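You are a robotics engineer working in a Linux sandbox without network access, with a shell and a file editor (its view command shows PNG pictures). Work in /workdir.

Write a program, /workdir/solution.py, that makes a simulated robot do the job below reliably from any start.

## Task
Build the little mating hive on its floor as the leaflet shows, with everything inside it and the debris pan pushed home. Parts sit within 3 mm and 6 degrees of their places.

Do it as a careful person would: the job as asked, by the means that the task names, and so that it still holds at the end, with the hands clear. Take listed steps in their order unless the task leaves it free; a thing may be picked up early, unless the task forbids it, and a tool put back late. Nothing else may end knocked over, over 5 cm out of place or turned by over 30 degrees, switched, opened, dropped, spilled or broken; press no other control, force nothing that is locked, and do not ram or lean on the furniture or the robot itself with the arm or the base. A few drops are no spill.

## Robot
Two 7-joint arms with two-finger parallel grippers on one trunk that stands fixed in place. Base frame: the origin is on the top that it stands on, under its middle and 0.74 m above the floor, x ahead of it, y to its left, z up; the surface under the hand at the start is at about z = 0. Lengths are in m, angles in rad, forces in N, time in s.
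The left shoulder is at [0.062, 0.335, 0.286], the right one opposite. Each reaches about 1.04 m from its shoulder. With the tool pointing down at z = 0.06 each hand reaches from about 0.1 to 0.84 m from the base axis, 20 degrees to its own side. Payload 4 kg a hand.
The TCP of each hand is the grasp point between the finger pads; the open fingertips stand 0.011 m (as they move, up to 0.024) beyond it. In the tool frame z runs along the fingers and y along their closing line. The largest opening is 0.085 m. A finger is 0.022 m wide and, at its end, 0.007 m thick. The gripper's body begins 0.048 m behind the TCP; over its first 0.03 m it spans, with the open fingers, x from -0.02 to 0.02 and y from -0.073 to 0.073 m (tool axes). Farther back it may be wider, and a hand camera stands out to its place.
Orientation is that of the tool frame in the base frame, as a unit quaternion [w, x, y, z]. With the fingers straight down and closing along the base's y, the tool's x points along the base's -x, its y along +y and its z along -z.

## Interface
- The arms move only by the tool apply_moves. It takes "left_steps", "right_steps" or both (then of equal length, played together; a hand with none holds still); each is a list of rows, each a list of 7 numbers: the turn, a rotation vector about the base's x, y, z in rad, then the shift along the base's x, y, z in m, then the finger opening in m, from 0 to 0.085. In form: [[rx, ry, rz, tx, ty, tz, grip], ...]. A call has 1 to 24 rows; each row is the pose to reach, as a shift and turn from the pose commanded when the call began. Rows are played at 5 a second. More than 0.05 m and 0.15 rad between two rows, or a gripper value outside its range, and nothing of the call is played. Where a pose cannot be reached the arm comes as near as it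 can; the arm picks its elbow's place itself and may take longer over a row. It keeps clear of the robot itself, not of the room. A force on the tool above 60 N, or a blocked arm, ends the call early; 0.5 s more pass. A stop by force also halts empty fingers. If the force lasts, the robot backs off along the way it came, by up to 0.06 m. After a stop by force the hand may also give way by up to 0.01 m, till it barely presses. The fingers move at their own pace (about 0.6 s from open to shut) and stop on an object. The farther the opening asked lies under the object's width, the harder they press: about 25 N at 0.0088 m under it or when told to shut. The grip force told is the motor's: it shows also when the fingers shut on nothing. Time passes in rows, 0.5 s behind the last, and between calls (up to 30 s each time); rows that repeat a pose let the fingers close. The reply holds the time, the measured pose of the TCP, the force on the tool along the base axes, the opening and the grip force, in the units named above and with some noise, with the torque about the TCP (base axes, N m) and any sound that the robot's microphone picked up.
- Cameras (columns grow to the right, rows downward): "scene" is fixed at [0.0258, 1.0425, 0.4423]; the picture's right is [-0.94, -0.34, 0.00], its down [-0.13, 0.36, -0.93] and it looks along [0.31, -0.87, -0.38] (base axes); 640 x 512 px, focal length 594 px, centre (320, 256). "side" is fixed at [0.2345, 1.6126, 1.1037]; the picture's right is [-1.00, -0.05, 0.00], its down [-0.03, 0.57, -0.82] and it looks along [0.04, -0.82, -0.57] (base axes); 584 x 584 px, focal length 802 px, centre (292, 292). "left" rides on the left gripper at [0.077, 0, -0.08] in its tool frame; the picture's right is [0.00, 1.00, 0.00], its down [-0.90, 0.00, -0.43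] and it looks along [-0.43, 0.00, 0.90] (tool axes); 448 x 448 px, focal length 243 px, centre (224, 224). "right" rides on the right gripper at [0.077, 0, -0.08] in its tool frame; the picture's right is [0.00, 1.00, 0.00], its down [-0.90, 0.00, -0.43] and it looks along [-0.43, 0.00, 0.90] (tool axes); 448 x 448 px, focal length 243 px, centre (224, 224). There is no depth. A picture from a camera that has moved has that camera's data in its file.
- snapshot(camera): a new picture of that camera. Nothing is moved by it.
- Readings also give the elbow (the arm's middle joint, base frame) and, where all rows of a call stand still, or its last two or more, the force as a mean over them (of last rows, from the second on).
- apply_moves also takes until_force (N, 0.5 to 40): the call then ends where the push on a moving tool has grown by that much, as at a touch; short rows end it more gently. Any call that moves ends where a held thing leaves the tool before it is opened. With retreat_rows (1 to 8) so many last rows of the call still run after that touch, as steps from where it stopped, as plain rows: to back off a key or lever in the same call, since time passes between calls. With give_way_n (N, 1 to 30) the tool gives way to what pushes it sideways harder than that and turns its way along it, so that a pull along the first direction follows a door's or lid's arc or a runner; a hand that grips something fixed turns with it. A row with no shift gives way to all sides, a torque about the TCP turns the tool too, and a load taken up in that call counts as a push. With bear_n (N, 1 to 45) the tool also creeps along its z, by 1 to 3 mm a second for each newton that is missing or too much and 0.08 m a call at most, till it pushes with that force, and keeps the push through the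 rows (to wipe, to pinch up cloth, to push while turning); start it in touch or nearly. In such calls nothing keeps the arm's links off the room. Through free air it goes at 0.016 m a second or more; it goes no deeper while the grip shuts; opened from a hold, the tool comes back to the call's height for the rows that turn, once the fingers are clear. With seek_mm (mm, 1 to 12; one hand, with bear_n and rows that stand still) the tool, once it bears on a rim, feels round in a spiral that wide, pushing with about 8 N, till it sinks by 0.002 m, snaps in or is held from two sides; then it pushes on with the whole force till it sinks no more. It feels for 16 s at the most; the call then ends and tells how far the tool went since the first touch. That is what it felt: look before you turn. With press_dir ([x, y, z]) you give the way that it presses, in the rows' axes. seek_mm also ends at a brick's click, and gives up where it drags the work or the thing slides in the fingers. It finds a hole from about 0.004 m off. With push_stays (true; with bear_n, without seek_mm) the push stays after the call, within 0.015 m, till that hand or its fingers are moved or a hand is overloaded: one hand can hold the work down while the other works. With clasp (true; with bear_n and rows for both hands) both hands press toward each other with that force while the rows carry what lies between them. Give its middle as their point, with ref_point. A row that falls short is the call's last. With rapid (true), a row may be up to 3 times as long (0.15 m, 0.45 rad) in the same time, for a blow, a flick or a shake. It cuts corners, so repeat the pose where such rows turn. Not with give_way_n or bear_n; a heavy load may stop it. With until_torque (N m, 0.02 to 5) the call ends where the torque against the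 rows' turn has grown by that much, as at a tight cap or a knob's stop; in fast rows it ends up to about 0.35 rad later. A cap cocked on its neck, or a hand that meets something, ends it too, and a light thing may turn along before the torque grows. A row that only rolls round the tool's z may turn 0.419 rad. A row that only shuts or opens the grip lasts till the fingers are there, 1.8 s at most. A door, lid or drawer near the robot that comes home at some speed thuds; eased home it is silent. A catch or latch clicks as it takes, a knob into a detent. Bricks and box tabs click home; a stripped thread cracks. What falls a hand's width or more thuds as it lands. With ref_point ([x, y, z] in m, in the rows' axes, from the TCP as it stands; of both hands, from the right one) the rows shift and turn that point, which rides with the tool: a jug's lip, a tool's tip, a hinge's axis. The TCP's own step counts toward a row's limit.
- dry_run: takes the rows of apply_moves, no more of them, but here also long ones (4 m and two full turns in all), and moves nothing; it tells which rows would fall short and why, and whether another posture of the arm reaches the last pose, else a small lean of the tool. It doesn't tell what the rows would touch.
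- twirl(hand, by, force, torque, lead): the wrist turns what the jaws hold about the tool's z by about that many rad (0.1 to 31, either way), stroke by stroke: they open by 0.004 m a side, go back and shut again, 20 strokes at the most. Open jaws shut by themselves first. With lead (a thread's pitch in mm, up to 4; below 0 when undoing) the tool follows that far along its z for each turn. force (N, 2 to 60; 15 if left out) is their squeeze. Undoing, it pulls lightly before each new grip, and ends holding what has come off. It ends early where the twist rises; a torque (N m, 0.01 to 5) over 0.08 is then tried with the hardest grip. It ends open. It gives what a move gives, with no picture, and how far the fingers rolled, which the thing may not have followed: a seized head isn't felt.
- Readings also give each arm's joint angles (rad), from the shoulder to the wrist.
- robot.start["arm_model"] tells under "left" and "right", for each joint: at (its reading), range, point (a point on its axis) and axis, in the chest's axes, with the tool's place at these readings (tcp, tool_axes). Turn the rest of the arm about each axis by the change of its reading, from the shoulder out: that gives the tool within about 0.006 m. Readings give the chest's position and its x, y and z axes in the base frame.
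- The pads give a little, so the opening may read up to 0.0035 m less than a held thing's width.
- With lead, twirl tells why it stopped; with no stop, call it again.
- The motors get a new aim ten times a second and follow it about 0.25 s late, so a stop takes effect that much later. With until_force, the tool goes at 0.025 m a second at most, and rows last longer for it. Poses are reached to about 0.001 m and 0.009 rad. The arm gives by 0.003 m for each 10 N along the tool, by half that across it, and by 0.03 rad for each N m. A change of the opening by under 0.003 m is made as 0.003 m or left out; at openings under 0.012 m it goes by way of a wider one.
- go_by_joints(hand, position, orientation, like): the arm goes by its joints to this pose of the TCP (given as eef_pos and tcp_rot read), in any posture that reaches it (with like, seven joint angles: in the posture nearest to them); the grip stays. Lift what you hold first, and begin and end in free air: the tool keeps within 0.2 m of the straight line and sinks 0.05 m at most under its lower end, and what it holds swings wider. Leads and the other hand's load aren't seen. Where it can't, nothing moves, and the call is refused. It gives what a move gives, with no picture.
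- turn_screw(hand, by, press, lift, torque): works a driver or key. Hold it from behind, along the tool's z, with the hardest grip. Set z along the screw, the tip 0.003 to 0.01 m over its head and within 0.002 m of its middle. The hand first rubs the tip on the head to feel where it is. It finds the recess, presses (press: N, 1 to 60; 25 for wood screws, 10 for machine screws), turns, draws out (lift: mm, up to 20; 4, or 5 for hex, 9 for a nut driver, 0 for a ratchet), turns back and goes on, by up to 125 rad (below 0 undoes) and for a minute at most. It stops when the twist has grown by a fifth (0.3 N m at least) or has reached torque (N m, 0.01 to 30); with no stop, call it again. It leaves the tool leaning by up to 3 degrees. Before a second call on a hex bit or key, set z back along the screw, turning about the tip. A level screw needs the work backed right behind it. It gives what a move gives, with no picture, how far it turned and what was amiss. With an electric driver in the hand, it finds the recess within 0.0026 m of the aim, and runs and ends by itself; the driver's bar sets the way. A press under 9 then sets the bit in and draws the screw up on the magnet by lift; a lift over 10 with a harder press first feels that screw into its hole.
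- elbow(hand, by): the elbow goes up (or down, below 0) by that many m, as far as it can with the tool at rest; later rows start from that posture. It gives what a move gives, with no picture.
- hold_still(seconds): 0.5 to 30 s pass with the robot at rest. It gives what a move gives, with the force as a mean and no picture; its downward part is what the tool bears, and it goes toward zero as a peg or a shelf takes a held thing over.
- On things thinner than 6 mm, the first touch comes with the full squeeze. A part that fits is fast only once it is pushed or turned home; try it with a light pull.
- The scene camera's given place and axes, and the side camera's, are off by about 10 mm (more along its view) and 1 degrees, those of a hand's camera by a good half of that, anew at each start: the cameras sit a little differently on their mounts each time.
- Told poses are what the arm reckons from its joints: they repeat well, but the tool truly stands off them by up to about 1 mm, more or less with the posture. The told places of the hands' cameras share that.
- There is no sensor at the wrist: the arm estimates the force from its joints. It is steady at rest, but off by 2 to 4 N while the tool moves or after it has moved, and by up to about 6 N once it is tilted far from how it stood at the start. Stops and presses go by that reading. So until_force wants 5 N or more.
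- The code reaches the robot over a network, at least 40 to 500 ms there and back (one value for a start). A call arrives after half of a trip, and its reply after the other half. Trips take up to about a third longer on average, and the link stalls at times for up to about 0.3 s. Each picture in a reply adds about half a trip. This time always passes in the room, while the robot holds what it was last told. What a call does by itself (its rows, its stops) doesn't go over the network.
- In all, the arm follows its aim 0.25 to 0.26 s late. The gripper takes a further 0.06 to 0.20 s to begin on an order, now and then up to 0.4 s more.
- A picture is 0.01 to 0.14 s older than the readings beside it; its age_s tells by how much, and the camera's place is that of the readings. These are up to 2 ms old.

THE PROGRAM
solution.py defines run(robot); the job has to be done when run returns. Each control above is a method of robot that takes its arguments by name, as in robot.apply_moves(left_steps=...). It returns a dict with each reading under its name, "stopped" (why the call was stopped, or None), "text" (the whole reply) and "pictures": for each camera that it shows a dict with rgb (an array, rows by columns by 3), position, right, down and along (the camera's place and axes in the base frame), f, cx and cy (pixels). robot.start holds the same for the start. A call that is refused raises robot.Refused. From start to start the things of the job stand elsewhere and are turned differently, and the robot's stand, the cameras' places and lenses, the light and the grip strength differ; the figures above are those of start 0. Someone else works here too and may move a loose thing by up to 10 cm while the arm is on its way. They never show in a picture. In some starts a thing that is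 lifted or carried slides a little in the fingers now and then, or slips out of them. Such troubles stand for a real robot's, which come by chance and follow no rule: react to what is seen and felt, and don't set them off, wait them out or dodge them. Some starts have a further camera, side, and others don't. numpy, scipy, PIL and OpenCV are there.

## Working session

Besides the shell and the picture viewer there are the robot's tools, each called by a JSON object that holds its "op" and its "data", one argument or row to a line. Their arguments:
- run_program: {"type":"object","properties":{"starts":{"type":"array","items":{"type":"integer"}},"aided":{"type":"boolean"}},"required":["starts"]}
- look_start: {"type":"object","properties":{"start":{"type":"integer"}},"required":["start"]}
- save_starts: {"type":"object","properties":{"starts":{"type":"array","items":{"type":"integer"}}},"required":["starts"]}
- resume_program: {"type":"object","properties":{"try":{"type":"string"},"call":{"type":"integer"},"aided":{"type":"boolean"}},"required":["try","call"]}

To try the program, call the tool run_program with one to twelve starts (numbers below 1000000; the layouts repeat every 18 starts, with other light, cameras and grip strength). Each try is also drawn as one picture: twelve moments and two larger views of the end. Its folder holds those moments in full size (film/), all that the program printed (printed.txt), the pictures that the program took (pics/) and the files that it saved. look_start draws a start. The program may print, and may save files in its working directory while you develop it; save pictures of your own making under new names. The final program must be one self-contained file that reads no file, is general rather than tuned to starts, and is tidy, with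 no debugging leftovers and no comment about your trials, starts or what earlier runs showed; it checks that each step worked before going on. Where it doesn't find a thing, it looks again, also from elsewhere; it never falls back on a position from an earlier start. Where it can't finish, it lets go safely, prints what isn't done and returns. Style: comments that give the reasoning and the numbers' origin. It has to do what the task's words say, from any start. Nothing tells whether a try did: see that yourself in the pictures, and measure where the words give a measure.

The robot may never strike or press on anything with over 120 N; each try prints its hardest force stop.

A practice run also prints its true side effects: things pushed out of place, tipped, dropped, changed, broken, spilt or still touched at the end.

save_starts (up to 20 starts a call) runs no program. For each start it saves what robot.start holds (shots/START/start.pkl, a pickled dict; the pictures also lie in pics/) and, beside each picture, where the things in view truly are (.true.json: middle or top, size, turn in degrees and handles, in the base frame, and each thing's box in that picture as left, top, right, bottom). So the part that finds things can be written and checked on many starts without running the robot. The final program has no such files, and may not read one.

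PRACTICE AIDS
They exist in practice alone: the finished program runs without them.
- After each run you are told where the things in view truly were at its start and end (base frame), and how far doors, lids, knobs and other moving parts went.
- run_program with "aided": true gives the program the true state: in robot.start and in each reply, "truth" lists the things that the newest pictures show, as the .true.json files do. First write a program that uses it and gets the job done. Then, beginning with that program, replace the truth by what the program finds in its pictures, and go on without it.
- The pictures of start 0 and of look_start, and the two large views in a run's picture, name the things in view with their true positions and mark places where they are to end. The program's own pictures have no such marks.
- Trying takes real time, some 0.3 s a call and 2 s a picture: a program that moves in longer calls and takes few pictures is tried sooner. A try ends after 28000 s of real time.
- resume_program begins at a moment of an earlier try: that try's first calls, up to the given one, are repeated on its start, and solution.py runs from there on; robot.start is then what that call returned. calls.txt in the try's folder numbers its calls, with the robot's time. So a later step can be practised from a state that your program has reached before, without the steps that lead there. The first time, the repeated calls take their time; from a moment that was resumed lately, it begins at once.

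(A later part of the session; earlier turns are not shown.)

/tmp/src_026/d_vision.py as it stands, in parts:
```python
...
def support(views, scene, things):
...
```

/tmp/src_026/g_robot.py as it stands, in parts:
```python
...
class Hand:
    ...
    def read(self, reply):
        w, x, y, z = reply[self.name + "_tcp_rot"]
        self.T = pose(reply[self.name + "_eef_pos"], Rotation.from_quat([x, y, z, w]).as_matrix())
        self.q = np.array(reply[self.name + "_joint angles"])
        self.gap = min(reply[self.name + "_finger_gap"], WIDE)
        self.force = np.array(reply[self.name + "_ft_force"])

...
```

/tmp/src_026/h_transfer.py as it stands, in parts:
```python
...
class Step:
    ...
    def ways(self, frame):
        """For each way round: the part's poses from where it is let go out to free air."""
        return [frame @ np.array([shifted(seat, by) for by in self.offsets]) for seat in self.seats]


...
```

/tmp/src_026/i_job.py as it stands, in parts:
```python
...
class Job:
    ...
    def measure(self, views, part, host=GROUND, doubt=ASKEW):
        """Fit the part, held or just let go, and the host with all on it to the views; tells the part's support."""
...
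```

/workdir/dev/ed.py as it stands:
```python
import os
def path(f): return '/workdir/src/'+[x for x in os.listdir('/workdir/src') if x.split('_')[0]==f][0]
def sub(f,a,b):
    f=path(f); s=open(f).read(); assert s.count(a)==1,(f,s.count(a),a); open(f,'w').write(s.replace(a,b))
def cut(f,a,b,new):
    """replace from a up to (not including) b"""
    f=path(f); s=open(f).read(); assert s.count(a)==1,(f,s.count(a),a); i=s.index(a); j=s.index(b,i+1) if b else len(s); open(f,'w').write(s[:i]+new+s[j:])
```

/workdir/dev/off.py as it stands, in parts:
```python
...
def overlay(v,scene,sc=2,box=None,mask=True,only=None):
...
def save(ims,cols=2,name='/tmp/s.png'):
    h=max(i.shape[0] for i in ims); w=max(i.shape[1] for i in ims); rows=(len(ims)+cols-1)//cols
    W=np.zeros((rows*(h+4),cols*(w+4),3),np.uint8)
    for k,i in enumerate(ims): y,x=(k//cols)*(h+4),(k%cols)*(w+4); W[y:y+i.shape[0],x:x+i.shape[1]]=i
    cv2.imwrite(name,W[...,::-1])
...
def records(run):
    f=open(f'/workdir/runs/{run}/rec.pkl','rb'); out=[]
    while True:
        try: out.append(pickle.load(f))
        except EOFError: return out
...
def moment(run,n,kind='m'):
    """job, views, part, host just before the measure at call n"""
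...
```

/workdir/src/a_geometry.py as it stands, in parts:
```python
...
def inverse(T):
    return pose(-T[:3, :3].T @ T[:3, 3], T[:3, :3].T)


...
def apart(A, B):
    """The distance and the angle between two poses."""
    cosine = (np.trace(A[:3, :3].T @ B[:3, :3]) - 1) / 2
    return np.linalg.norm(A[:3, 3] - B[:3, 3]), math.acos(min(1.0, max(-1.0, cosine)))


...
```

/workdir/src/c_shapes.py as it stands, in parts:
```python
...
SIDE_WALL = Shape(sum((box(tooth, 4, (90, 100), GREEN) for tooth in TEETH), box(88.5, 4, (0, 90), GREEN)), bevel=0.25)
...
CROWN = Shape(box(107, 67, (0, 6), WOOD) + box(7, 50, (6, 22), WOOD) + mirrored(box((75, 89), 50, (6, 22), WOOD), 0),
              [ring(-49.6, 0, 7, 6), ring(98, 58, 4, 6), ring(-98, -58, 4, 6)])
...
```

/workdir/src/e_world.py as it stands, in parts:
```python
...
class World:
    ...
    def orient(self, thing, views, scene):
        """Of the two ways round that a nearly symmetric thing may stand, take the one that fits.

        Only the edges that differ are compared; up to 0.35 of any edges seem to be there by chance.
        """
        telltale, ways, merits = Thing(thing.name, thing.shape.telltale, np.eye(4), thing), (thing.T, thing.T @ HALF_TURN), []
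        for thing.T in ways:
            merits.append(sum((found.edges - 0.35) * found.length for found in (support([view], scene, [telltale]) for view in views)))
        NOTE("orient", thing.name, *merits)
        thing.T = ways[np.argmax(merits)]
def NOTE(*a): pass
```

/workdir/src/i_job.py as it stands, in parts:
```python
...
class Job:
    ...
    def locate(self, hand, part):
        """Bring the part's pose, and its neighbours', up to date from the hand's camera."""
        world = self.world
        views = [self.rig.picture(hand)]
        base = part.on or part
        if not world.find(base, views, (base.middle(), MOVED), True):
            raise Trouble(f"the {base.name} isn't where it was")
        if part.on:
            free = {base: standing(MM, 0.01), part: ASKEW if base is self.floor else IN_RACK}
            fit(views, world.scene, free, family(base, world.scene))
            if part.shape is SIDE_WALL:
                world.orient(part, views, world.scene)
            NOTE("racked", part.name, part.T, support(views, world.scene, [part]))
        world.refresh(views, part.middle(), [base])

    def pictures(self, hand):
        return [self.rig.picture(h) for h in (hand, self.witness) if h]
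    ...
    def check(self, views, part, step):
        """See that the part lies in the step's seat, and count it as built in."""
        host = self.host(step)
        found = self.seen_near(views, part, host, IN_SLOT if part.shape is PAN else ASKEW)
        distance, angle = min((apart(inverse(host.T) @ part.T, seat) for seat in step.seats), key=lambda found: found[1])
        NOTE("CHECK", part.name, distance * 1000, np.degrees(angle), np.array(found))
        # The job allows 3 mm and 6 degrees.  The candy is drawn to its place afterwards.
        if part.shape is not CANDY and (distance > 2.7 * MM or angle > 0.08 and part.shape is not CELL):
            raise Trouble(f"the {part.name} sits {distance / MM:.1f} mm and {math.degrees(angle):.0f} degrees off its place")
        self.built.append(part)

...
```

```bash
cd /workdir; cat > /tmp/e.py <<'E'
exec(open('/workdir/dev/ed.py').read())
sub('e','''        Only the edges that differ are compared; up to 0.35 of any edges seem to be there by chance.
''','''        Only the edges that differ are compared; up to 0.35 of any edges seem to be there by chance.
        Seen along its length a side wall fits both ways nearly alike, and then it is left as it was.
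''')
sub('e','''thing.T = ways[np.argmax(merits)]''','''thing.T = ways[int(merits[1] > merits[0] + 0.3 * abs(merits[0]))]''')
sub('i','''            if part.shape is SIDE_WALL:
                world.orient(part, views, world.scene)
            NOTE("racked", part.name, part.T, support(views, world.scene, [part]))
''','''            NOTE("racked", part.name, part.T, support(views, world.scene, [part]))
        if part.shape in (SIDE_WALL, CROWN):
            world.orient(part, views, world.scene)
''')
sub('i','''        distance, angle = min((apart(inverse(host.T) @ part.T, seat)''','''        if part.shape in (SIDE_WALL, CROWN):
            self.world.orient(part, views, self.world.scene)
        distance, angle = min((apart(inverse(host.T) @ part.T, seat)''')
E
python3 /tmp/e.py
cat > /tmp/a.py <<'E'
exec(open('/workdir/dev/off.py').read())
import re
log=[]
def NOTE(*a):
    if a[0]=='orient': log.append(a)
for run in sorted(os.listdir('/workdir/runs')):
    if run[:3] not in('023','026'): continue
    out=[]
    for l in open(f'/workdir/runs/{run}/notes.txt'):
        m=re.match(r'\[(\d+)\] CHECK (side|crown)',l)
        if not m: continue
        job,V,part,host=moment(run,int(m[1])); job.measure(V,part,host); job.world.orient(part,V,job.world.scene); out.append('| %s %.0f/%.0f'%(part.name[:2],*log[-1][2:]))
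    print(run,' '.join(out),flush=True)
E
time python3 /tmp/a.py; cat dev/n.sh; dev/n.sh 026_start10 42 260 | cut -c1-260 | head -90
```

```text
023_start10 | si 130/4 | si 100/-16
023_start11 
023_start12 | si 199/-21 | si 211/20 | cr 39/-16
023_start14 | si 185/-12 | si 210/29 | cr 31/-22
023_start15 
023_start16 
023_start3 | si 161/-17 | si 114/-14 | cr 29/-22
023_start4 | si 173/-15 | si 185/34 | cr 36/-22
023_start7 | si 195/45 | si 215/8 | cr 17/-17
023_start8 
026_start10 | si 155/-57 | si 156/-23 | cr -22/29
026_start11 | si 158/4 | si 184/-2 | cr 32/-22
026_start15 | si 154/-10 | si 157/-3 | cr 35/-22 | cr 32/-22
026_start16 | si 162/6 | si 162/-16 | cr 38/-18
026_start20 | si 149/-13 | si 137/-14 | cr -22/39
026_start24 | si 194/-59 | si 199/-40 | cr 39/-22
026_start8 | si 172/13 | si 170/-19
#!/bin/bash
# usage: n.sh run [from-call] [to-call]
awk -v a=${2:-43} -v b=${3:-99999} '{n=substr($1,2)+0} n>=a && n<=b' /workdir/runs/$1/notes.txt | grep -v "confirm\|home_in\|^\[[0-9]*\] is " | sed 's/np.float64//g; s/np.int64//g; s/the commanded pose now.*//; s/the force on the tool changed by as much as was asked/force/' | python3 -c "
import sys,re
for l in sys.stdin: print(re.sub(r' +',' ',re.sub(r'(\d\.\d\d)\d+',r'\1',l.rstrip()))[:230])"
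[51] gap 15.8 of 16
[55] measure debris pan <486.2 52.1 149.9 yaw 2.46 tilt 0.13> in hand [-0.70 0.05 -1.21] base [0. 0. 0.] [ 0.62 0.62 0.97 608. ] [0. 0. 0. 0.] [(0.63)]
[55] lifted 1.29 0.19 84 128
[60] witness [-154.48 -118.62 348.99]
[64] measure debris pan <1.4 -140.5 43.9 yaw -0.10 tilt 1.13> in hand [1.33 0.65 1.41] base [ 1.25 -1.40 -0.26] [ 0.61 0.61 0.95 1654. ] [ 0.65 0.65 0.97 4540. ] [(0.63), (0.55)]
[67] stopped apply_moves stopped in row 11 (right hand): force;
[72] TAKE debris pan right lean 0 [ 0. -73. 37.92] [-0. -1. -0.] open 40 cost 0.04
[82] gap 15.8 of 16
[87] witness [-70.18 -16.36 204.97]
[91] measure debris pan <5.7 -128.6 0.1 yaw -0.04 tilt 0.17> in hand [-1.08 -1.44 -0.00] base [ 0.37 1.22 -0.09] [ 0.06 0.07 0.36 2858. ] [ 0.62 0.62 0.94 6524. ] [(0.06), (0.08)]
[91] pan gripped <-50.9 -121.9 3.9 yaw -0.00 tilt 6.88>
[94] lined up <-0.3 -126.3 5.7 yaw -0.11 tilt 0.20>
[99] measure debris pan <4.2 -106.2 6.6 yaw -0.06 tilt 0.62> in hand [-5.65 -3.17 -1.89] base [-0.04 0.16 -0.00] [ 0.00 0.01 0.30 1998. ] [ 0.64 0.64 0.96 6400. ] [(0.02), (0.01)]
[99] wide 0.16 0.10 ((0.09), 0.19)
[99] measure debris pan <11.6 -11.9 25.1 yaw 0.25 tilt 12.29> in hand [0.55 4.33 1.03] base [-0.25 -0.05 0.03] [ 0.17 0.21 0.31 2274. ] [ 0.65 0.65 0.95 5480. ] [(0.28), (0.21)]
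[102] TROUBLE the debris pan isn't seen in the jaws
[102] TAKE debris pan right lean 0 [ 0. -78.5 32.92] [1. 0. 0.] open 40 cost 1.56
[110] TROUBLE the debris pan has moved
[110] TAKE debris pan right lean 24 [ 6.88 -73. 36.45] [0. 1. 0.] open 40 cost 2.69
[117] stopped apply_moves stopped in row 6 (right hand): force;
[118] TROUBLE the hand met something on its way to the debris pan
[118] TAKE debris pan right lean 12 [ 0. -74.15 38.46] [1. 0. 0.] open 24 cost 5.35
[127] TROUBLE the debris pan has moved
[127] TAKE debris pan right lean 48 [ 0. -62.95 31.99] [-1. -0. -0.] open 24 cost 10.9
[133] TROUBLE the debris pan has moved
[133] TAKE debris pan right lean 24 [ 6.88 -73. 36.45] [0. 1. 0.] open 40 cost 3.71
[140] stopped apply_moves stopped in row 6 (right hand): force;
[141] TROUBLE the hand met something on its way to the debris pan
[141] TAKE debris pan right lean 24 [ 0. -69.99 37.11] [1. 0. 0.] open 30 cost 5.55
[147] TROUBLE the debris pan has moved
[147] TAKE debris pan right lean 24 [ 6.88 -73. 36.45] [0. 1. 0.] open 40 cost 4.71
[153] TROUBLE the debris pan has moved
[153] TAKE debris pan right lean 12 [ 0. -75.39 32.59] [1. 0. 0.] open 24 cost 5.61
[159] TROUBLE the debris pan has moved
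[159] TAKE debris pan right lean 24 [ 6.88 -73. 36.45] [0. 1. 0.] open 40 cost 5.52
[168] TROUBLE the debris pan isn't where it was
[178] hunt debris pan <128.1 114.3 11.4 yaw 86.74 tilt 9.01> [ 0.71 0.71 0.95 4068. ]
[184] hunt debris pan <128.1 113.4 13.2 yaw 86.90 tilt 8.82> [ 0.70 0.70 0.94 5728. ]
[184] hunt entrance wall <208.5 293.2 8.0 yaw 94.15 tilt 6.18> [ 0.74 0.74 0.93 1480. ]
[184] hunt end wall <263.1 296.8 107.1 yaw 93.67 tilt 1.46> [ 0.77 0.77 0.88 980. ]
[184] hunt side wall <295.9 299.1 8.6 yaw -85.78 tilt 6.10> [ 0.68 0.68 0.78 1576. ]
[184] hunt side wall <343.1 304.0 7.1 yaw -85.91 tilt 5.30> [ 0.68 0.68 0.75 1014. ]
[184] TAKE debris pan right lean 12 [ 3.51 -73. 37.55] [-0. -1. -0.] open 40 cost 3.7
[194] gap 15.8 of 16
[198] measure debris pan <128.2 114.0 164.9 yaw 86.54 tilt 9.48> in hand [-0.40 -0.30 -1.64] base [0. 0. 0.] [ 0.69 0.69 0.92 616. ] [0. 0. 0. 0.] [(0.69)]
[198] lifted 1.61 0.71 108 92
[201] witness [ -32.73 -117.54 255.22]
[205] measure debris pan <1.6 -138.0 43.0 yaw 0.20 tilt 0.32> in hand [ 0.89 -0.00 1.15] base [0.24 0.46 0.00] [ 0.68 0.68 0.91 1648. ] [ 0.64 0.64 0.96 3770. ] [(0.67), (0.71)]
[208] stopped apply_moves stopped in row 11 (right hand): force;
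[213] TAKE debris pan right lean 0 [ 0. -73. 37.92] [-0. -1. -0.] open 40 cost 2.74
[224] gap 15.8 of 16
[226] witness [-70.80 -19.15 204.67]
[230] measure debris pan <0.2 -130.8 -0.0 yaw -0.58 tilt 0.15> in hand [ 1.21 0.84 -0.01] base [0.45 0.47 0.13] [ 0.61 0.61 0.94 1902. ] [ 0.64 0.64 0.99 3114. ] [(0.62), (0.61)]
[230] pan gripped <0.2 -130.7 0.1 yaw -0.58 tilt 0.15>
[234] lined up <-0.1 -125.9 6.1 yaw 0.04 tilt 0.04>
[239] measure debris pan <-1.2 -112.8 6.0 yaw 0.04 tilt 0.51> in hand [-0.47 -0.07 0.58] base [ 0.26 -0.86 -0.02] [ 0.57 0.57 0.95 1424. ] [ 0.32 0.32 0.98 3180. ] [(0.56), (0.6)]
[239] measure debris pan <0.8 -114.6 6.2 yaw 1.42 tilt 1.00> in hand [-0.65 -0.04 -0.18] base [-0.21 0.25 -0.06] [ 0.61 0.61 0.95 1414. ] [ 0.66 0.66 0.98 3086. ] [(0.62), (0.6)]
[242] PUSH right [ 0. -93.81 32.68] 0.28
[249] measure debris pan <-5.1 -120.6 -1.1 yaw -0.97 tilt 1.01> in hand [-1.62 0.21 -0.94] base [ 1.00 -5.52 0.08] [ 0.65 0.65 0.95 750. ] [ 0.57 0.57 0.69 662. ] [(0.66), (0.64)]
[249] TROUBLE the debris pan isn't where it was let go
[249] TAKE debris pan right lean 0 [ 0. -73. 37.92] [-0. -1. -0.] open 40 cost 2.75
[259] gap 15.8 of 16
[260] witness [-203.64 -139.28 258.23]
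real	1m22.220s
user	1m21.663s
sys	0m0.464s
```

```bash
cd /workdir; awk '{n=substr($1,2)+0} n>=64 && n<=112' runs/026_start10/notes.txt | sed 's/np.float64//g; s/np.int64//g' | cut -c1-220; cat > /tmp/a.py <<'E'
exec(open('/workdir/dev/off.py').read())
ims=[]
run='026_start10'
for n,k in (72,'l'),(78,'l'),(81,'l'),(91,'m'):
    try: job,V,part,host=moment(run,n,k)
    except Exception as e: print(n,e); continue
    for v in V: ims.append(overlay(v,job.world.scene,1,only=[part])); print(n,[ (t['name'],t['centre'],t['yaw']) for t in v.truth if 'pan' in t['name'] or 'floor' in t['name']])
save(ims,3)
R=records(run)
for i in range(78,92): print(i,R[i][0],{k:(np.round(v[-1],3).tolist() if 'steps' in k else v) for k,v in R[i][1].items() if k not in('like','orientation')},R[i][2].get('right_eef_pos'),R[i][2].get('right_finger_gap'))
E
python3 /tmp/a.py; ls runs/026_start10/l_*.pkl | sort -t_ -k3 -n | head
```

```text
[64] measure debris pan <1.4 -140.5 43.9 yaw -0.10 tilt 1.13> in hand [1.3329 0.6528 1.4148] base [ 1.2553 -1.408  -0.2698] [   0.6113    0.6113    0.9552 1654.    ] [   0.6509    0.6509    0.9753 4540.    ] [(0.63), (0.
[67] stopped apply_moves stopped in row 11 (right hand): the force on the tool changed by as much as was asked; the commanded pose now lies on the row's line, as far along as the tool got
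[72] confirm debris pan <140.1 103.6 0.1 yaw -140.86 tilt 0.12> Support(score=(0.7102185017007515), edges=(0.7102185017007515), colours=(0.9532015136836492), length=(1402))
[72] TAKE debris pan right lean 0 [  0.    -73.     37.921] [-0. -1. -0.] open 40 cost 0.0436
[77] confirm debris pan <139.8 103.2 0.2 yaw -140.93 tilt 0.16> Support(score=(0.7144942605133352), edges=(0.7144942605133352), colours=(0.9887359603221165), length=(1488))
[80] confirm debris pan <140.0 102.8 0.2 yaw -140.70 tilt 0.27> Support(score=(0.6951860982672141), edges=(0.6951860982672141), colours=(0.8917714582717744), length=(1248))
[82] gap 15.8 of 16
[87] witness [-70.1867 -16.3657 204.9774]
[91] measure debris pan <5.7 -128.6 0.1 yaw -0.04 tilt 0.17> in hand [-1.0822 -1.4467 -0.0091] base [ 0.3779  1.2244 -0.0999] [   0.0654    0.0756    0.3654 2858.    ] [   0.6238    0.6238    0.9406 6524.    ] [(0.06), (
[91] pan gripped <-50.9 -121.9 3.9 yaw -0.00 tilt 6.88>
[93]    home_in 1.17 [ 0.0069  3.4578 -1.7997]
[94]    home_in 0.204 [ 0.7858  0.7461 -1.9944]
[94] lined up <-0.3 -126.3 5.7 yaw -0.11 tilt 0.20>
[99] measure debris pan <4.2 -106.2 6.6 yaw -0.06 tilt 0.62> in hand [-5.6561 -3.1707 -1.8996] base [-0.0466  0.1665 -0.0063] [   0.0081    0.01      0.3045 1998.    ] [   0.6441    0.6441    0.9627 6400.    ] [(0.02), (
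[99]    wide 0.164 0.108 ((0.09709934128416346), 0.19900576575219994)
[99] measure debris pan <11.6 -11.9 25.1 yaw 0.25 tilt 12.29> in hand [0.5587 4.3363 1.0368] base [-0.2534 -0.054   0.0372] [   0.1729    0.2117    0.3167 2274.    ] [   0.6543    0.6543    0.9588 5480.    ] [(0.28), (0.
[102] TROUBLE the debris pan isn't seen in the jaws
[102] TAKE debris pan right lean 0 [  0.    -78.5    32.921] [1. 0. 0.] open 40 cost 1.56
[109] confirm debris pan <207.0 -7.9 0.0 yaw -149.19 tilt 0.00> Support(score=(0.18203203952307762), edges=(0.20356971128514303), colours=(0.39420001813581546), length=(132))
[109] confirm debris pan <129.1 92.7 0.0 yaw -169.54 tilt 0.01> Support(score=(0.13679871841405353), edges=(0.13679871841405353), colours=(0.8043938367686861), length=(1162))
[109] confirm debris pan <145.4 99.3 0.0 yaw -138.47 tilt 0.00> Support(score=(0.10373942970580405), edges=(0.10373942970580405), colours=(0.7891816526564178), length=(1096))
[109] confirm debris pan <126.6 116.9 0.0 yaw 85.54 tilt 0.04> Support(score=(0.4946667891687896), edges=(0.4946667891687896), colours=(0.9319084330136181), length=(1342))
[109] confirm debris pan <122.2 116.6 0.0 yaw 79.81 tilt 0.07> Support(score=(0.37609496146642524), edges=(0.37609496146642524), colours=(0.902335158964773), length=(1348))
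[109] confirm floor <223.0 4.1 0.1 yaw -141.31 tilt 0.16> Support(score=(0.7132944249479475), edges=(0.7132944249479475), colours=(0.9774656218707874), length=(4822))
[110] TROUBLE the debris pan has moved
[110] TAKE debris pan right lean 24 [  6.8824 -73.      36.4581] [0. 1. 0.] open 40 cost 2.69
72 [('hive floor', [0.236, 0.016, 0.067], -141.0), ('debris pan', [0.133, 0.114, 0.014], -141.0)]
78 [Errno 2] No such file or directory: '/workdir/runs/026_start10/l_78.pkl'
81 [Errno 2] No such file or directory: '/workdir/runs/026_start10/l_81.pkl'
91 [('hive floor', [0.237, 0.015, 0.067], -141.0), ('debris pan', [0.068, 0.103, 0.457], 117.0)]
91 [('hive floor', [0.237, 0.015, 0.067], -141.0), ('debris pan', [0.068, 0.103, 0.457], 117.0)]
78 apply_moves {'right_steps': [-0.0, -0.001, -0.001, -0.0, -0.0, -0.11, 0.04], 'until_force': 7} [0.0934, 0.1598, 0.0771] 0.04
79 hold_still {'seconds': 0.5} [0.0934, 0.1598, 0.0776] 0.04
80 snapshot {'camera': 'right'} None None
81 apply_moves {'right_steps': [0.0, -0.003, 0.004, -0.0, -0.001, -0.04, 0.04], 'until_force': 7} [0.094, 0.1594, 0.038] 0.04
82 apply_moves {'right_steps': [0.0, 0.0, 0.0, 0.0, 0.0, 0.0, 0.006]} [0.0941, 0.1594, 0.0379] 0.0158
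83 go_by_joints {'hand': 'right', 'position': [0.14900206765087642, 0.20386814563490063, 0.07126187874226297]} [0.1488, 0.2039, 0.071] 0.0158
84 go_by_joints {'hand': 'right', 'position': [0.101617364258503, 0.18316681923685801, 0.09778570247926477]} [0.1015, 0.1834, 0.0978] 0.0158
85 go_by_joints {'hand': 'right', 'position': [0.1213563380147194, 0.12448531935995655, 0.48607432443773146]} [0.1214, 0.1244, 0.4861] 0.0158
86 go_by_joints {'hand': 'left', 'position': [0.2776615309912848, 0.15841983663973203, 0.22743407707881635]} [0.1214, 0.1245, 0.4858] 0.0158
87 go_by_joints {'hand': 'left', 'position': [0.26186802219897554, 0.09938456972295562, 0.10110564778244124]} [0.1213, 0.1246, 0.4858] 0.0158
88 hold_still {'seconds': 0.5} [0.1213, 0.1246, 0.4859] 0.0158
89 snapshot {'camera': 'right'} None None
90 hold_still {'seconds': 0.5} [0.1213, 0.1246, 0.4859] 0.0158
91 snapshot {'camera': 'left'} None None
runs/026_start10/l_46.pkl
runs/026_start10/l_49.pkl
runs/026_start10/l_72.pkl
runs/026_start10/l_77.pkl
runs/026_start10/l_80.pkl
runs/026_start10/l_109.pkl
runs/026_start10/l_116.pkl
runs/026_start10/l_123.pkl
runs/026_start10/l_126.pkl
runs/026_start10/l_132.pkl
```

View /tmp/s.png

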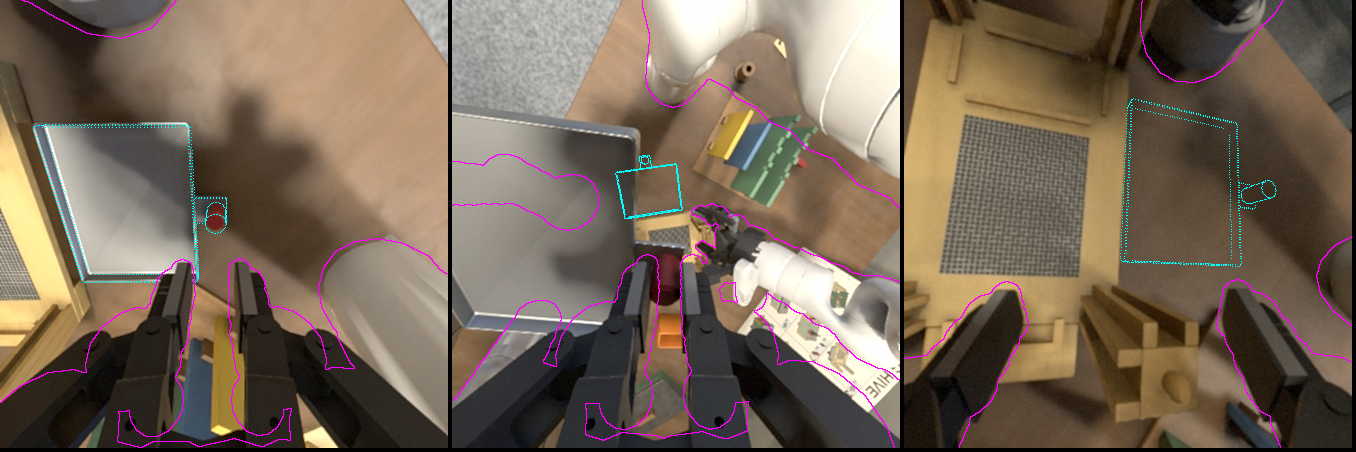

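```bash
cd /workdir; cat src/g_robot.py
```

```text
# ----------------------------------------------------------------------------
# The robot.
# ----------------------------------------------------------------------------

class Trouble(Exception):
    """A step didn't work out; it may be tried afresh."""
    tries = 1


class Impasse(Trouble):
    """A long search, for a thing or for a way, has ended with nothing; it counts as several tries."""
    tries = 5


class Hand:
    """One arm with its gripper and camera: the last readings, and what it was last told."""

    def __init__(self, name, start):
        self.name, self.arm, self.camera = name, Arm(start, name), Camera()
        self.read(start)
        self.aim, self.grip, self.load, self.grasp = self.T, WIDE, None, None

    def read(self, reply):
        w, x, y, z = reply[self.name + "_tcp_rot"]
        self.T = pose(reply[self.name + "_eef_pos"], Rotation.from_quat([x, y, z, w]).as_matrix())
        self.q = np.array(reply[self.name + "_joint angles"])
        self.gap = min(reply[self.name + "_finger_gap"], WIDE)
        self.force = np.array(reply[self.name + "_ft_force"])

    def holds(self):
        """Whether the jaws rest on a thing of the expected width; the pads give by up to 3.5 mm."""
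        return max(self.grasp.width - 4 * MM, self.grip + 0.4 * MM) < self.gap < self.grasp.width + 2.5 * MM

    def take_over(self, thing):
        thing.fix_to(self)
        self.load = thing

    def hand_over(self, carrier):
        if self.load:
            self.load.fix_to(carrier)
        self.load = None

    def pads(self):
        """The frame between the pads, 8 mm from their ends, with its z as near to straight down as a slide can go."""
        return self.T @ pose(EZ * (fingertip(self.gap) - 8 * MM), turn(EY * math.atan2(-self.T[2, 0], -self.T[2, 2])))

    def square_load(self, free=(0, 1, 0, 0, 0, 1)):
        """The jaws centre and square what they hold: it can only swing between the pads and slide down."""
        pads, gripped = self.pads(), self.T @ inverse(self.grasp.tool)
        motion = inverse(pads) @ self.load.T @ inverse(gripped) @ pads
        self.load.T = pads @ nudge(np.r_[turn_of(motion), motion[:3, 3]] * free) @ inverse(pads) @ gripped

    def grasp_as_it_is(self):
        return Grasp(inverse(self.load.at), self.grasp.width, 0, self.grasp.straight)

    def bite(self):
        return bite(self.load.shape, inverse(self.load.at)[None], self.grasp.width)[0]

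    def load_balls(self):
        return NO_BALLS if self.load is None else placed(self.load.at, self.load.shape.balls)

    def balls(self, loaded=False):
        return self.arm.balls(self.q, self.gap, self.load_balls() if loaded else NO_BALLS)[0]

    def column(self):
        """The part of the arm that can't get out of the way."""
        return self.arm.limbs[self.arm.carriers == 0]


class Rig:
    """Moves and pictures, planned against the world."""

    def __init__(self, robot, world):
        self.robot, self.world = robot, world
        self.hands = [Hand(name, robot.start) for name in HANDS]

    def other(self, hand):
        return self.hands[hand is self.hands[0]]

    def call(self, control, **arguments):
        """Call the robot; tells why the call was stopped, if it was."""
        try:
            reply = getattr(self.robot, control)(**arguments)
        except self.robot.Refused as refusal:
            raise Trouble(f"the robot refused a move ({refusal})") from None
        for hand in self.hands:
            hand.read(reply)
        return reply["stopped"]

    def line(self, hand, goal, row=0.02, grip=None, hold=0, **guard):
        """Move the tool straight to the goal in rows of this length; tells whether it was stopped."""
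        hand.grip = hand.grip if grip is None else float(np.clip(grip, 0, WIDE))
        distance, angle = apart(hand.aim, goal)
        count = max(1, math.ceil(distance / row), math.ceil(angle / (4 * row)))
        way = [between(hand.aim, goal, min(1, (i + 1) / count)) for i in range(count + hold)]
        for i in range(0, len(way), 24):
            rows = [[*turn_of(T[:3, :3] @ hand.aim[:3, :3].T).tolist(), *(T - hand.aim)[:3, 3].tolist(), hand.grip] for T in way[i:i + 24]]
            stopped = self.call("apply_moves", **{hand.name + "_steps": rows}, **guard)
            hand.aim = way[i:i + 24][-1]
            # After a stop, or short of a pose, the next rows count from where the tool is.
            if stopped or apart(hand.aim, hand.T)[0] > 8 * MM:
                hand.aim = hand.T
                return stopped or "fell short"
        return None

    def home_in(self, hand, goal, points, along):
        """Bring the tool to the goal so that these points of it lie right, seen along a direction.

        The arm reaches a pose only to 1 mm and half a degree, but tells where it is to
        0.1 mm: so it is aimed off by what it missed till that is under 0.25 mm.
        """
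        aim = goal
        for _ in range(7):
            self.line(hand, aim, hold=2)
            misses = carry(hand.T, points) - carry(goal, points)
            worst = np.linalg.norm(np.cross(misses, along), axis=1).max()
            NOTE("   home_in", worst * 1000, turn_of(hand.T[:3, :3] @ goal[:3, :3].T) * 1000)
            if worst < 0.25 * MM:
                break
            middle = pose(carry(aim, points.mean(0)))
            aim = middle @ nudge(-0.6 * np.r_[turn_of(hand.T[:3, :3] @ goal[:3, :3].T), misses.mean(0)]) @ inverse(middle) @ aim

    def rise(self, hand, height):
        """Go straight up till the TCP is at least this high."""
        if hand.aim[2, 3] < height - MM:
            self.line(hand, shifted(hand.aim, EZ * (height - hand.aim[2, 3])))

    def jaws(self, hand, opening):
        self.line(hand, hand.aim, grip=opening, hold=2)

    def space(self, hand, without=(), whole=True):
        """The hand's space, with the other arm as it stands or (not whole) taken to give way."""
        other = self.other(hand)
        things = [thing for thing in self.world.scene + self.world.unseen
                  if thing not in without and not (hand.load and hand.load in (thing, thing.on))]
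        return Space(hand.arm, things, other.balls(True) if whole else other.column(), hand.gap, hand.load_balls())

    def swing(self, hand, goal):
        """Go by the joints, in pieces short enough for the robot: it lets the tool stray
        0.2 m from the straight line and sink 0.05 m under its lower end."""
        q = np.linspace(hand.q, goal, 21)
        tools = hand.arm.links(q)[:, 7]
        places = tools[:, :3, 3]
        if (np.linalg.norm(places - np.linspace(places[0], places[-1], 21), axis=1).max() > 0.13
                or places[:, 2].min() < places[[0, -1], 2].min() - 0.03):
            self.swing(hand, q[10])
            return self.swing(hand, goal)
        x, y, z, w = Rotation.from_matrix(tools[-1, :3, :3]).as_quat().tolist()
        try:
            stopped = self.call("go_by_joints", hand=hand.name, position=places[-1].tolist(), orientation=[w, x, y, z], like=goal.tolist())
            hand.aim = hand.T if stopped else tools[-1]
        except Trouble:
            # Where the robot finds no way it is led: by halves, and the last short piece in rows.
            if abs(goal - hand.q).max() > 0.25:
                self.swing(hand, q[10])
                return self.swing(hand, goal)
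            stopped = self.line(hand, tools[-1])
        if stopped:
            raise Trouble(f"the {hand.name} arm was stopped on its way ({stopped})")

    def travel(self, hand, goal, opening=None):
        """Bring the arm to a posture by a free route; the other arm gives way if it must.

        The jaws are set to the opening before that if they have room, else afterwards.
        """
        if opening is not None:
            space = self.space(hand)
            space.gap = opening
            if space.room(hand.q[None]) < 0.01:
                self.travel(hand, goal)
            self.jaws(hand, opening)
        if abs(hand.q - goal).max() < 0.01:
            return
        # A large part that is tipped may swing round in the jaws.
        lean = 0.45 if hand.load and hand.load.shape.radius > 0.05 else np.pi
        self.make_way(hand, goal[None])
        route = self.space(hand).route(hand.q, goal, lean)
        if route is None:
            wished = self.space(hand, whole=False).route(hand.q, goal, lean)
            if wished and self.make_way(hand, on_the_way([hand.q, *wished], 0.1)):
                route = self.space(hand).route(hand.q, goal, lean)
        if route is None:
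            raise Trouble(f"no free route for the {hand.name} arm")
        for posture in route:
            self.swing(hand, posture)

    def make_way(self, hand, postures):
        """Have the other arm keep 50 mm off these postures, if it is empty; tells whether it moved."""
        other, fixed = self.other(hand), len(hand.column())
        needed = hand.arm.balls(postures, WIDE, hand.load_balls())[:, fixed:]
        if other.load or room_from_balls(needed, other.balls()[fixed:]).min() > 0.05:
            return False
        return self.park(other, needed.reshape(-1, 4))

    def park(self, hand, keep_off=NO_BALLS):
        """Raise the arm into a crook over its own column, as near as may be; tells whether it moved."""
        q, space, keep_off = crooks(300), self.space(hand), np.vstack([keep_off, TRUNK_BALLS])
        off = [room_from_balls(balls[len(hand.column()):], keep_off) for balls in hand.arm.balls(q, hand.gap)]
        room = np.minimum(space.room(q), np.array(off) - 0.04)
        for goal in q[np.argsort(travels(q - hand.q) + 100 * (0.03 - room).clip(0))][:4]:
            route = space.route(hand.q, goal)
            with contextlib.suppress(Trouble):
                for posture in route or []:
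                    self.swing(hand, posture)
                if route:
                    return True
        return False

    def picture(self, hand):
        """A picture from the hand's camera, once the arm has come to rest."""
        self.call("hold_still", seconds=0.5)
        picture = self.robot.snapshot(camera=hand.name)["pictures"][hand.name]
        return View(picture, hand.camera, np.vstack([POLE_BALLS] + [h.balls() for h in self.hands]))

    def look(self, *wishes):
        """A picture from a camera aimed as wished, or None."""
        hand = self.aim_camera(*wishes)
        return hand and self.picture(hand)

    def aim_camera(self, points, distance, hands=None, dislike=None, keep_off=NO_BALLS):
        """Bring a camera to where it sees these points from about that far; tells its hand, or None.

        dislike(directions) is an added cost for each direction from the points to the camera.
        """
        target = points.mean(0)
        directions = np.array([turn(EZ * azimuth) @ turn(-EY * elevation) @ EX
                               for azimuth in np.radians(np.arange(0, 360, 30)) for elevation in np.radians([20, 35, 50, 65, 80])])
        cameras, costs = [], []
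        for direction, extra in zip(directions, dislike(directions) if dislike else 1 - directions[:, 2]):
            for farther in 1, 1.5:
                eye = target + farther * distance * direction
                hidden = np.any([t.shape.hits(carry(inverse(t.T), eye), (points - eye) @ t.T[:3, :3]) < 0.97 for t in self.world.scene], 0)
                side = unit(np.cross(direction, EZ))
                for roll in np.radians(np.arange(0, 360, 45)):
                    # Aimed 12 degrees off, the points show in the upper part, clear of the fingers.
                    cameras.append(pose(eye, np.array([side, np.cross(side, direction), -direction]).T @ turn(EZ * roll) @ turn(-EX * 0.2)))
                    costs.append(extra + 4 * hidden.mean() + 2 * (farther - 1))
        tools, costs = np.array(cameras) @ inverse(MOUNT), np.array(costs)
        tools, costs = tools[tools[:, 2, 2] < 0], costs[tools[:, 2, 2] < 0]
        choices = []
        for hand in hands or [h for h in self.hands if h.load is None]:
            space = self.space(hand, whole=self.other(hand).load is not None)
            space.others = np.vstack([space.others, keep_off])
            cheap = np.argsort(costs)[:400]
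            q, posture_costs = space.postures(tools[cheap, None], hand_too=True)
            q, total = q[:, 0], costs[cheap] + posture_costs + 0.5 * travels(q[:, 0] - hand.q)
            for i in np.argsort(total)[:25]:
                if np.isfinite(total[i]):
                    eye = (tools[cheap[i]] @ MOUNT)[:3, 3]
                    sight = chain(target, eye + 0.1 * unit(target - eye), 0.01)
                    body = np.vstack([hand.arm.balls(q[i], hand.gap)[0, :len(hand.arm.limbs)], space.others])
                    choices.append((total[i] + 3 * (room_from_balls(sight, body) < -0.005), hand, q[i]))
        for _, hand, posture in sorted(choices, key=lambda choice: choice[0])[:4]:
            try:
                self.travel(hand, posture)
            except Trouble:
                continue
            return hand
        return None
```

```bash
cd /workdir; cat src/h_transfer.py
```

```text
# ----------------------------------------------------------------------------
# The leaflet's steps.
# ----------------------------------------------------------------------------
class Step:
    """How one part goes into a seat, given in the frame of a thing of the shape `on` (None: the table).

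    turns: in how many ways round it fits.  entry: how many mm above the seat the close fit
    begins.  drop: how many mm above the seat it is let go, where the fingers can't follow.
    free: the places (mm from the seat) by which it comes, the nearest first.
    """

    def __init__(self, shape, seat, on=FLOOR, turns=2, entry=0, drop=0, free=None):
        self.shape, self.seat, self.on, self.entry, self.drop = shape, seat, on, entry, drop
        self.seats = [seat @ flat(0, 0, 2 * np.pi * i / turns) for i in range(turns)]
        # The part is lined up 4 mm over a close fit, or 12 mm over the table.  It comes there from 25 mm over the pins.
        free = free or [EZ * (max(159 - seat[2, 3] / MM, entry + 25) if on in (FLOOR, None) else entry + 55)]
        self.offsets = np.array([EZ * drop, EZ * entry, EZ * (entry + 4 if entry else 12), *free]) * MM
        # The corners of the part that go in first.
        corners = shape.middle + shape.half * np.array(list(itertools.product((1, -1), repeat=3)))
        self.corners = corners[np.argsort(corners @ seat[2, :3])[:4]]

    def ways(self, frame):
        """For each way round: the part's poses from where it is let go out to free air."""
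        return [frame @ np.array([shifted(seat, by) for by in self.offsets]) for seat in self.seats]


def seat(x, y, z, yaw=0.0):
    return flat(x * MM, y * MM, yaw, z * MM)


def set_down(part, at, host=None):
    """The step that puts the part on the table, or between the 22 mm pegs of its rack."""
    return Step(part.shape, at, host and host.shape, turns=1, entry=22 if host else 0)


# The pan is set down 8 mm before its slot, lifted till its nose is 10 mm inside, and pushed home.
PAN_BEFORE = Step(PAN, seat(0, -130, 0), turns=1, free=[(0, -8, 45)])
PAN_STARTED, PAN_HOME = seat(0, -111.7, 4), seat(0, -9.5, 4)
PAN_IN = Step(PAN, PAN_HOME, turns=1)
CANDY_IN = Step(CANDY, seat(0, 0, 2), FEEDER, entry=78, drop=56)
# The leaflet's order.  The seats are the middles of the grooves, pockets and notches.
STEPS = [
    PAN_BEFORE,
    Step(FEEDER, seat(58.4, 0, DECK), entry=4),
    CANDY_IN,
    Step(END_WALL, seat(98, 0, DECK, np.pi / 2), entry=100),
    Step(ENTRANCE_WALL, seat(-98, 0, DECK, np.pi / 2), entry=100),
    Step(SIDE_WALL, seat(0, 58, DECK), turns=1, entry=100),
    Step(SIDE_WALL, seat(0, -58, DECK), turns=1, entry=100),
    Step(EXCLUDER, seat(23.9, 0, DECK), entry=10),
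    # Its pocket lies only 3 mm off the entrance wall, so the block comes in from outside.
    Step(BLOCK, seat(-111, 0, DECK), entry=4, free=[(-20, 0, 35), (-20, 0, 80)]),
    *(Step(FRAME, seat(x, 0, EAVES - 10 - 77), entry=10, drop=2.5) for x in (-0.1, -33.2, -66.1)),
    Step(CROWN, seat(0, 0, EAVES), turns=1, entry=8),
    Step(CELL, seat(-49.6, 0, 6 - 31), CROWN, turns=6, entry=31, drop=5),
    Step(ROOF, seat(0, 0, 117), entry=31),
]

# ----------------------------------------------------------------------------
# Choosing how a thing is taken from one place to another.
# ----------------------------------------------------------------------------
# How one grasp works out at one place: the arm's postures (with the open hand drawn
# back, then along the way), the opening of the jaws there, and the cost.
Fit = collections.namedtuple("Fit", "way postures opening cost")
Transfer = collections.namedtuple("Transfer", "hand grasp take give cost")

# By how much the jaws open wider than the thing, with what that costs: to come down
# round a thing takes more room than to let go of it.
TO_TAKE = (24 * MM, 0), (14 * MM, 0.4), (8 * MM, 1.2)
TO_GIVE = (12 * MM, 0), (6 * MM, 0.2), (3.5 * MM, 0.6)


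def fits(rig, hand, part, way, choices, margins, standing_at=None, least=0.0):
    """Those of the grasps that work all along a way of the part's poses, each with its Fit.

    The way starts where the part rests; the open hand is drawn back from there as far as the way rises.
    least is the room that the fingers must have; under 5 mm costs a little, under 1.5 mm much.
    """
    choices = list(choices)
    if not choices:
        return {}
    tools = way @ np.array([grasp.tool for grasp in choices])[:, None]
    widths = np.array([grasp.width for grasp in choices])
    leans = np.arccos(np.clip(-tools[:, 0, 2, 2], -1, 1))
    costs = np.where(leans < 1.75, (leans / 0.55) ** 2, np.inf)
    space = rig.space(hand, [part], whole=False)
    space.load, space.gap = NO_BALLS, WIDE / 2
    resting = Thing(part.name, part.shape, way[0] if standing_at is None else standing_at)
    backs = np.array([0, 0.012, 0.025, 0.05, 0.08, (way[-1] - way[0])[2, 3]])
    drawn_back = shifted(tools[:, :1], backs[:, None] * way_off(tools[:, 0], [grasp.straight for grasp in choices])[:, None])
    openings = np.zeros(len(choices))
    for width in np.unique(widths):
        these = np.flatnonzero((widths == width) & np.isfinite(costs))
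        if len(these) == 0:
            continue
        above = drawn_back[these]
        closed = np.minimum.reduce([
            room_from_things(placed(tools[these], finger_balls(width)), space.things).min(1),
            room_from_things(placed(np.hstack([above, tools[these]]), HAND_BALLS), space.things).min(1) - 2 * MM,
            room_from_things(placed(above, HAND_BALLS), [resting]).min(1) - 2 * MM])
        best = np.full(len(these), np.inf)
        for margin, cost in margins:
            todo = np.flatnonzero((best > cost + 0.3) & (closed > least))
            opening = min(width + margin, WIDE)
            balls = placed(above[todo], finger_balls(opening))
            room = np.minimum(room_from_things(balls, space.things).min(1), closed[todo])
            # Beside the thing itself the open fingers have only the room that their opening gives.
            feasible = (room > least) & (room_from_things(balls, [resting]).min(1) > MM)
            total = np.where(feasible, cost + 150 * (5 * MM - room).clip(0) + 2000 * (1.5 * MM - room).clip(0), np.inf)
            openings[these[todo[total < best[todo]]]] = opening
            best[todo] = np.minimum(best[todo], total)
        costs[these] += best
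    good = np.flatnonzero(np.isfinite(costs))
    postures, arm_costs = space.postures(np.hstack([drawn_back[good, -1:], tools[good]]))
    return {choices[i]: Fit(way, q, openings[i], costs[i] + cost)
            for i, q, cost in zip(good, postures, arm_costs) if np.isfinite(cost)}


def cheapest(tables):
    """For each grasp the best of its fits in several tables, each table with an added cost."""
    best = {}
    for table, extra in tables:
        for grasp, found in table.items():
            if grasp not in best or found.cost + extra < best[grasp].cost:
                best[grasp] = found._replace(cost=found.cost + extra)
    return best


def takings(rig, hand, part, at, choices):
    """Those of the grasps by which the hand can pick the part up from a pose.

    It is lifted clear of everything (150 mm) if the arm reaches that far, else of the
    racks' pegs.  A light thing that lies at the end of the arm's reach may also be met
    askew, since the closing jaws square it up.
    """
    high = fits(rig, hand, part, raised(at, [0, 0.07, 0.15]), choices, TO_TAKE)
    rest = [grasp for grasp in choices if grasp not in high]
    tables = [(high, 0), (fits(rig, hand, part, raised(at, [0, 0.05]), rest, TO_TAKE), 0.8)]
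    if part.shape in (BLOCK, CANDY) and not any(table for table, _ in tables):
        for askew in np.linspace(-0.55, 0.55, 12):
            way = raised(pose(at[:3, 3], turn(EZ * askew) @ at[:3, :3]), [0, 0.05])
            tables.append((fits(rig, hand, part, way, GRASPS[part.shape], [(45 * MM, 0), (30 * MM, 0.3)], at), 1 + 4 * abs(askew)))
    return cheapest(tables)


def givings(rig, hand, part, ways, choices, **limits):
    """Those of the grasps by which the hand can bring the part to the end of one of these ways."""
    return cheapest([(fits(rig, hand, part, way, choices, TO_GIVE, **limits), 0) for way in ways])


def best_transfer(rig, part, ways, takes):
    """The best way to bring the part along one of these ways, given each hand's takings; or None."""
    found = []
    for hand, take in takes.items():
        for grasp, give in givings(rig, hand, part, ways, take).items():
            swing = travels(take[grasp].postures[-1] - give.postures[-1])
            found.append(Transfer(hand, grasp, take[grasp], give, grasp.cost + take[grasp].cost + give.cost + 0.2 * swing))
    return min(found, key=lambda transfer: transfer.cost, default=None)


# From hand to hand: the jaws open this much wider than the part, and come and go along
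# the fingers by these stages.  One such change is reckoned as dear as one by way of the table.
PASSING_MARGIN = 14 * MM
PASSING_BACKS = shifted(np.eye(4), -np.outer([0, 0.02, 0.045, 0.08], EZ))
PASSING_COST = 7


def relays(shape, held, choices):
    """Those of the grasps by which a second hand can take a part out of the held grasp, each with its cost."""
    def balls(grasps):
        return np.array([placed(grasp.tool @ PASSING_BACKS, open_hand(grasp.width + PASSING_MARGIN)) for grasp in grasps])

    # Hands that point within 60 degrees of the same way are in each other's way.
    choices = [grasp for grasp in choices if grasp.tool[:3, 2] @ held.tool[:3, 2] < 0.5]
    if not choices:
        return {}
    coming, going = balls(choices), balls([held])[0]
    rooms = np.minimum(room_from_balls(coming, going[0]).min(1), room_from_balls(coming[:, 0], going.reshape(-1, 4)))
    free = room_from_things(coming, [Thing("part", shape, np.eye(4))], False).min(1) > MM
    return {grasp: PASSING_COST + grasp.cost + 200 * max(0, 0.03 - room)
            for grasp, room, clear in zip(choices, rooms, free) if clear and room > 8 * MM}


def onward(shape, held, theirs, mine=None):
    """Costs and grasps for the other hand, best first, that lead on from the held grasp to the
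    seat: to one of their givings, or failing that to any pinch and back to one of mine."""
    options = [(cost + theirs[grasp].cost, grasp) for grasp, cost in relays(shape, held, theirs).items()]
    if mine and not options:
        between = relays(shape, held, DICE.permutation(pinches(shape))[:150])
        for grasp in sorted(between, key=between.get)[:15]:
            options += [(between[grasp] + cost, grasp) for cost, _ in onward(shape, grasp, mine)[:1]]
    return sorted(options, key=lambda option: option[0])


def meeting(rig, hand, grasp):
    """Postures, as near and as drawn back, for the hand and for the other one that is to take its load by this grasp; or None.

    The part is shown high over the table between the arms, with no hand pointing upward
    or toward its own shoulder, and hanging so that it has little cause to swing between any pads.
    """
    part, hands, count = hand.load, (hand, rig.other(hand)), 4000
    R = Rotation.random(count, DICE).as_matrix()
    middles = DICE.uniform([0.28, -0.15, 0.28], [0.52, 0.15, 0.42], (count, 3))
    tools = poses_of(R, middles - R @ part.shape.middle) @ np.array([inverse(part.at), grasp.tool])[:, None]
    costs = 0.5 * np.arccos(R[:, 2] @ part.T[2, :3])
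    for one, T in zip(hands, tools):
        outward, lever = unit((middles - one.arm.shoulder) * [1, 1, 0]), middles - T[:, :3, 3]
        costs += 2 * (T[:, 2, 2] + 0.4).clip(0) + (0.3 - (T[:, :3, 2] * outward).sum(1)).clip(0) + 40 * abs(np.cross(lever, T[:, :3, 1])[:, 2])
    tools, costs, postures = tools[:, np.argsort(costs)[:120]], np.sort(costs)[:120], []
    for one, T in zip(hands, tools):
        q, arm_costs = rig.space(one, [part], whole=False).postures(T[:, None] @ PASSING_BACKS[[0, -1]], hand_too=True)
        costs += arm_costs
        postures.append(q)
    for i in np.argsort(costs)[:np.isfinite(costs).sum()]:
        first, second = (one.arm.balls(q[i], WIDE / 2) for one, q in zip(hands, postures))
        limbs = len(hand.arm.limbs)
        if min(room_from_balls(a[:, :limbs], b.reshape(-1, 4)).min() for a, b in ((first, second), (second, first))) > 0.03:
            return postures[0][i], postures[1][i]
    return None


def reach_cost(rig, points):
    """For points on the table: how far each is outside the ring round an arm's column in
    which that arm works easily from above; summed over the arms, with the better one doubled."""
    spans = np.array([np.linalg.norm(points[..., :2] - hand.arm.shoulder[:2], axis=-1) for hand in rig.hands])
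    outside = (0.30 - spans).clip(0) + (spans - 0.62).clip(0)
    return outside.sum(0) + outside.min(0)


def free_places(rig, rest, balls, others, wanted, turns):
    """This resting pose and others like it on a 25 mm grid, at which these balls of a thing lie
    on the table and touch nothing, with a cost that grows as room and reach fall short."""
    grid = np.mgrid[0.1:0.8:0.025, -0.5:0.5:0.025].reshape(2, -1).T
    poses = np.tile([flat(0, 0, yaw - yaw_of(rest)) @ rest for yaw in np.arange(turns) * 2 * np.pi / turns], (len(grid), 1, 1))
    poses[:, :2, 3] = np.repeat(grid, turns, 0)
    poses = np.vstack([[rest], poses])
    poses = poses[reach_cost(rig, poses[:, :3, 3]) < 0.45]
    robot = np.vstack([POLE_BALLS] + [hand.column() for hand in rig.hands])
    costs = []
    for i in range(0, len(poses), 500):
        spread = placed(poses[i:i + 500], balls)
        room = np.minimum(room_from_things(spread, others, table=False), room_from_balls(spread, robot) - 0.02)
        on_table = rig.world.on_table(spread[..., :2].reshape(-1, 2), 0.01).reshape(len(spread), -1).all(1)
        costs.append(np.where(on_table & (room > 6 * MM), 3 * (1 - room / wanted).clip(0) ** 2, np.inf)
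                     + 10 * reach_cost(rig, spread).mean(1))
    costs = np.concatenate(costs)
    return poses[np.isfinite(costs)], costs[np.isfinite(costs)]


def spread_out(poses, costs):
    """The poses, cheapest first, leaving out those within 60 mm and 35 degrees of a cheaper one."""
    poses = poses[np.argsort(costs)]
    while len(poses):
        yield poses[0]
        far = np.linalg.norm(poses[:, :2, 3] - poses[0, :2, 3], axis=1) > 0.06
        poses = poses[far | ((poses[:, :3, :3] * poses[0, :3, :3]).sum((1, 2)) < 1 + 2 * math.cos(0.6))]
```

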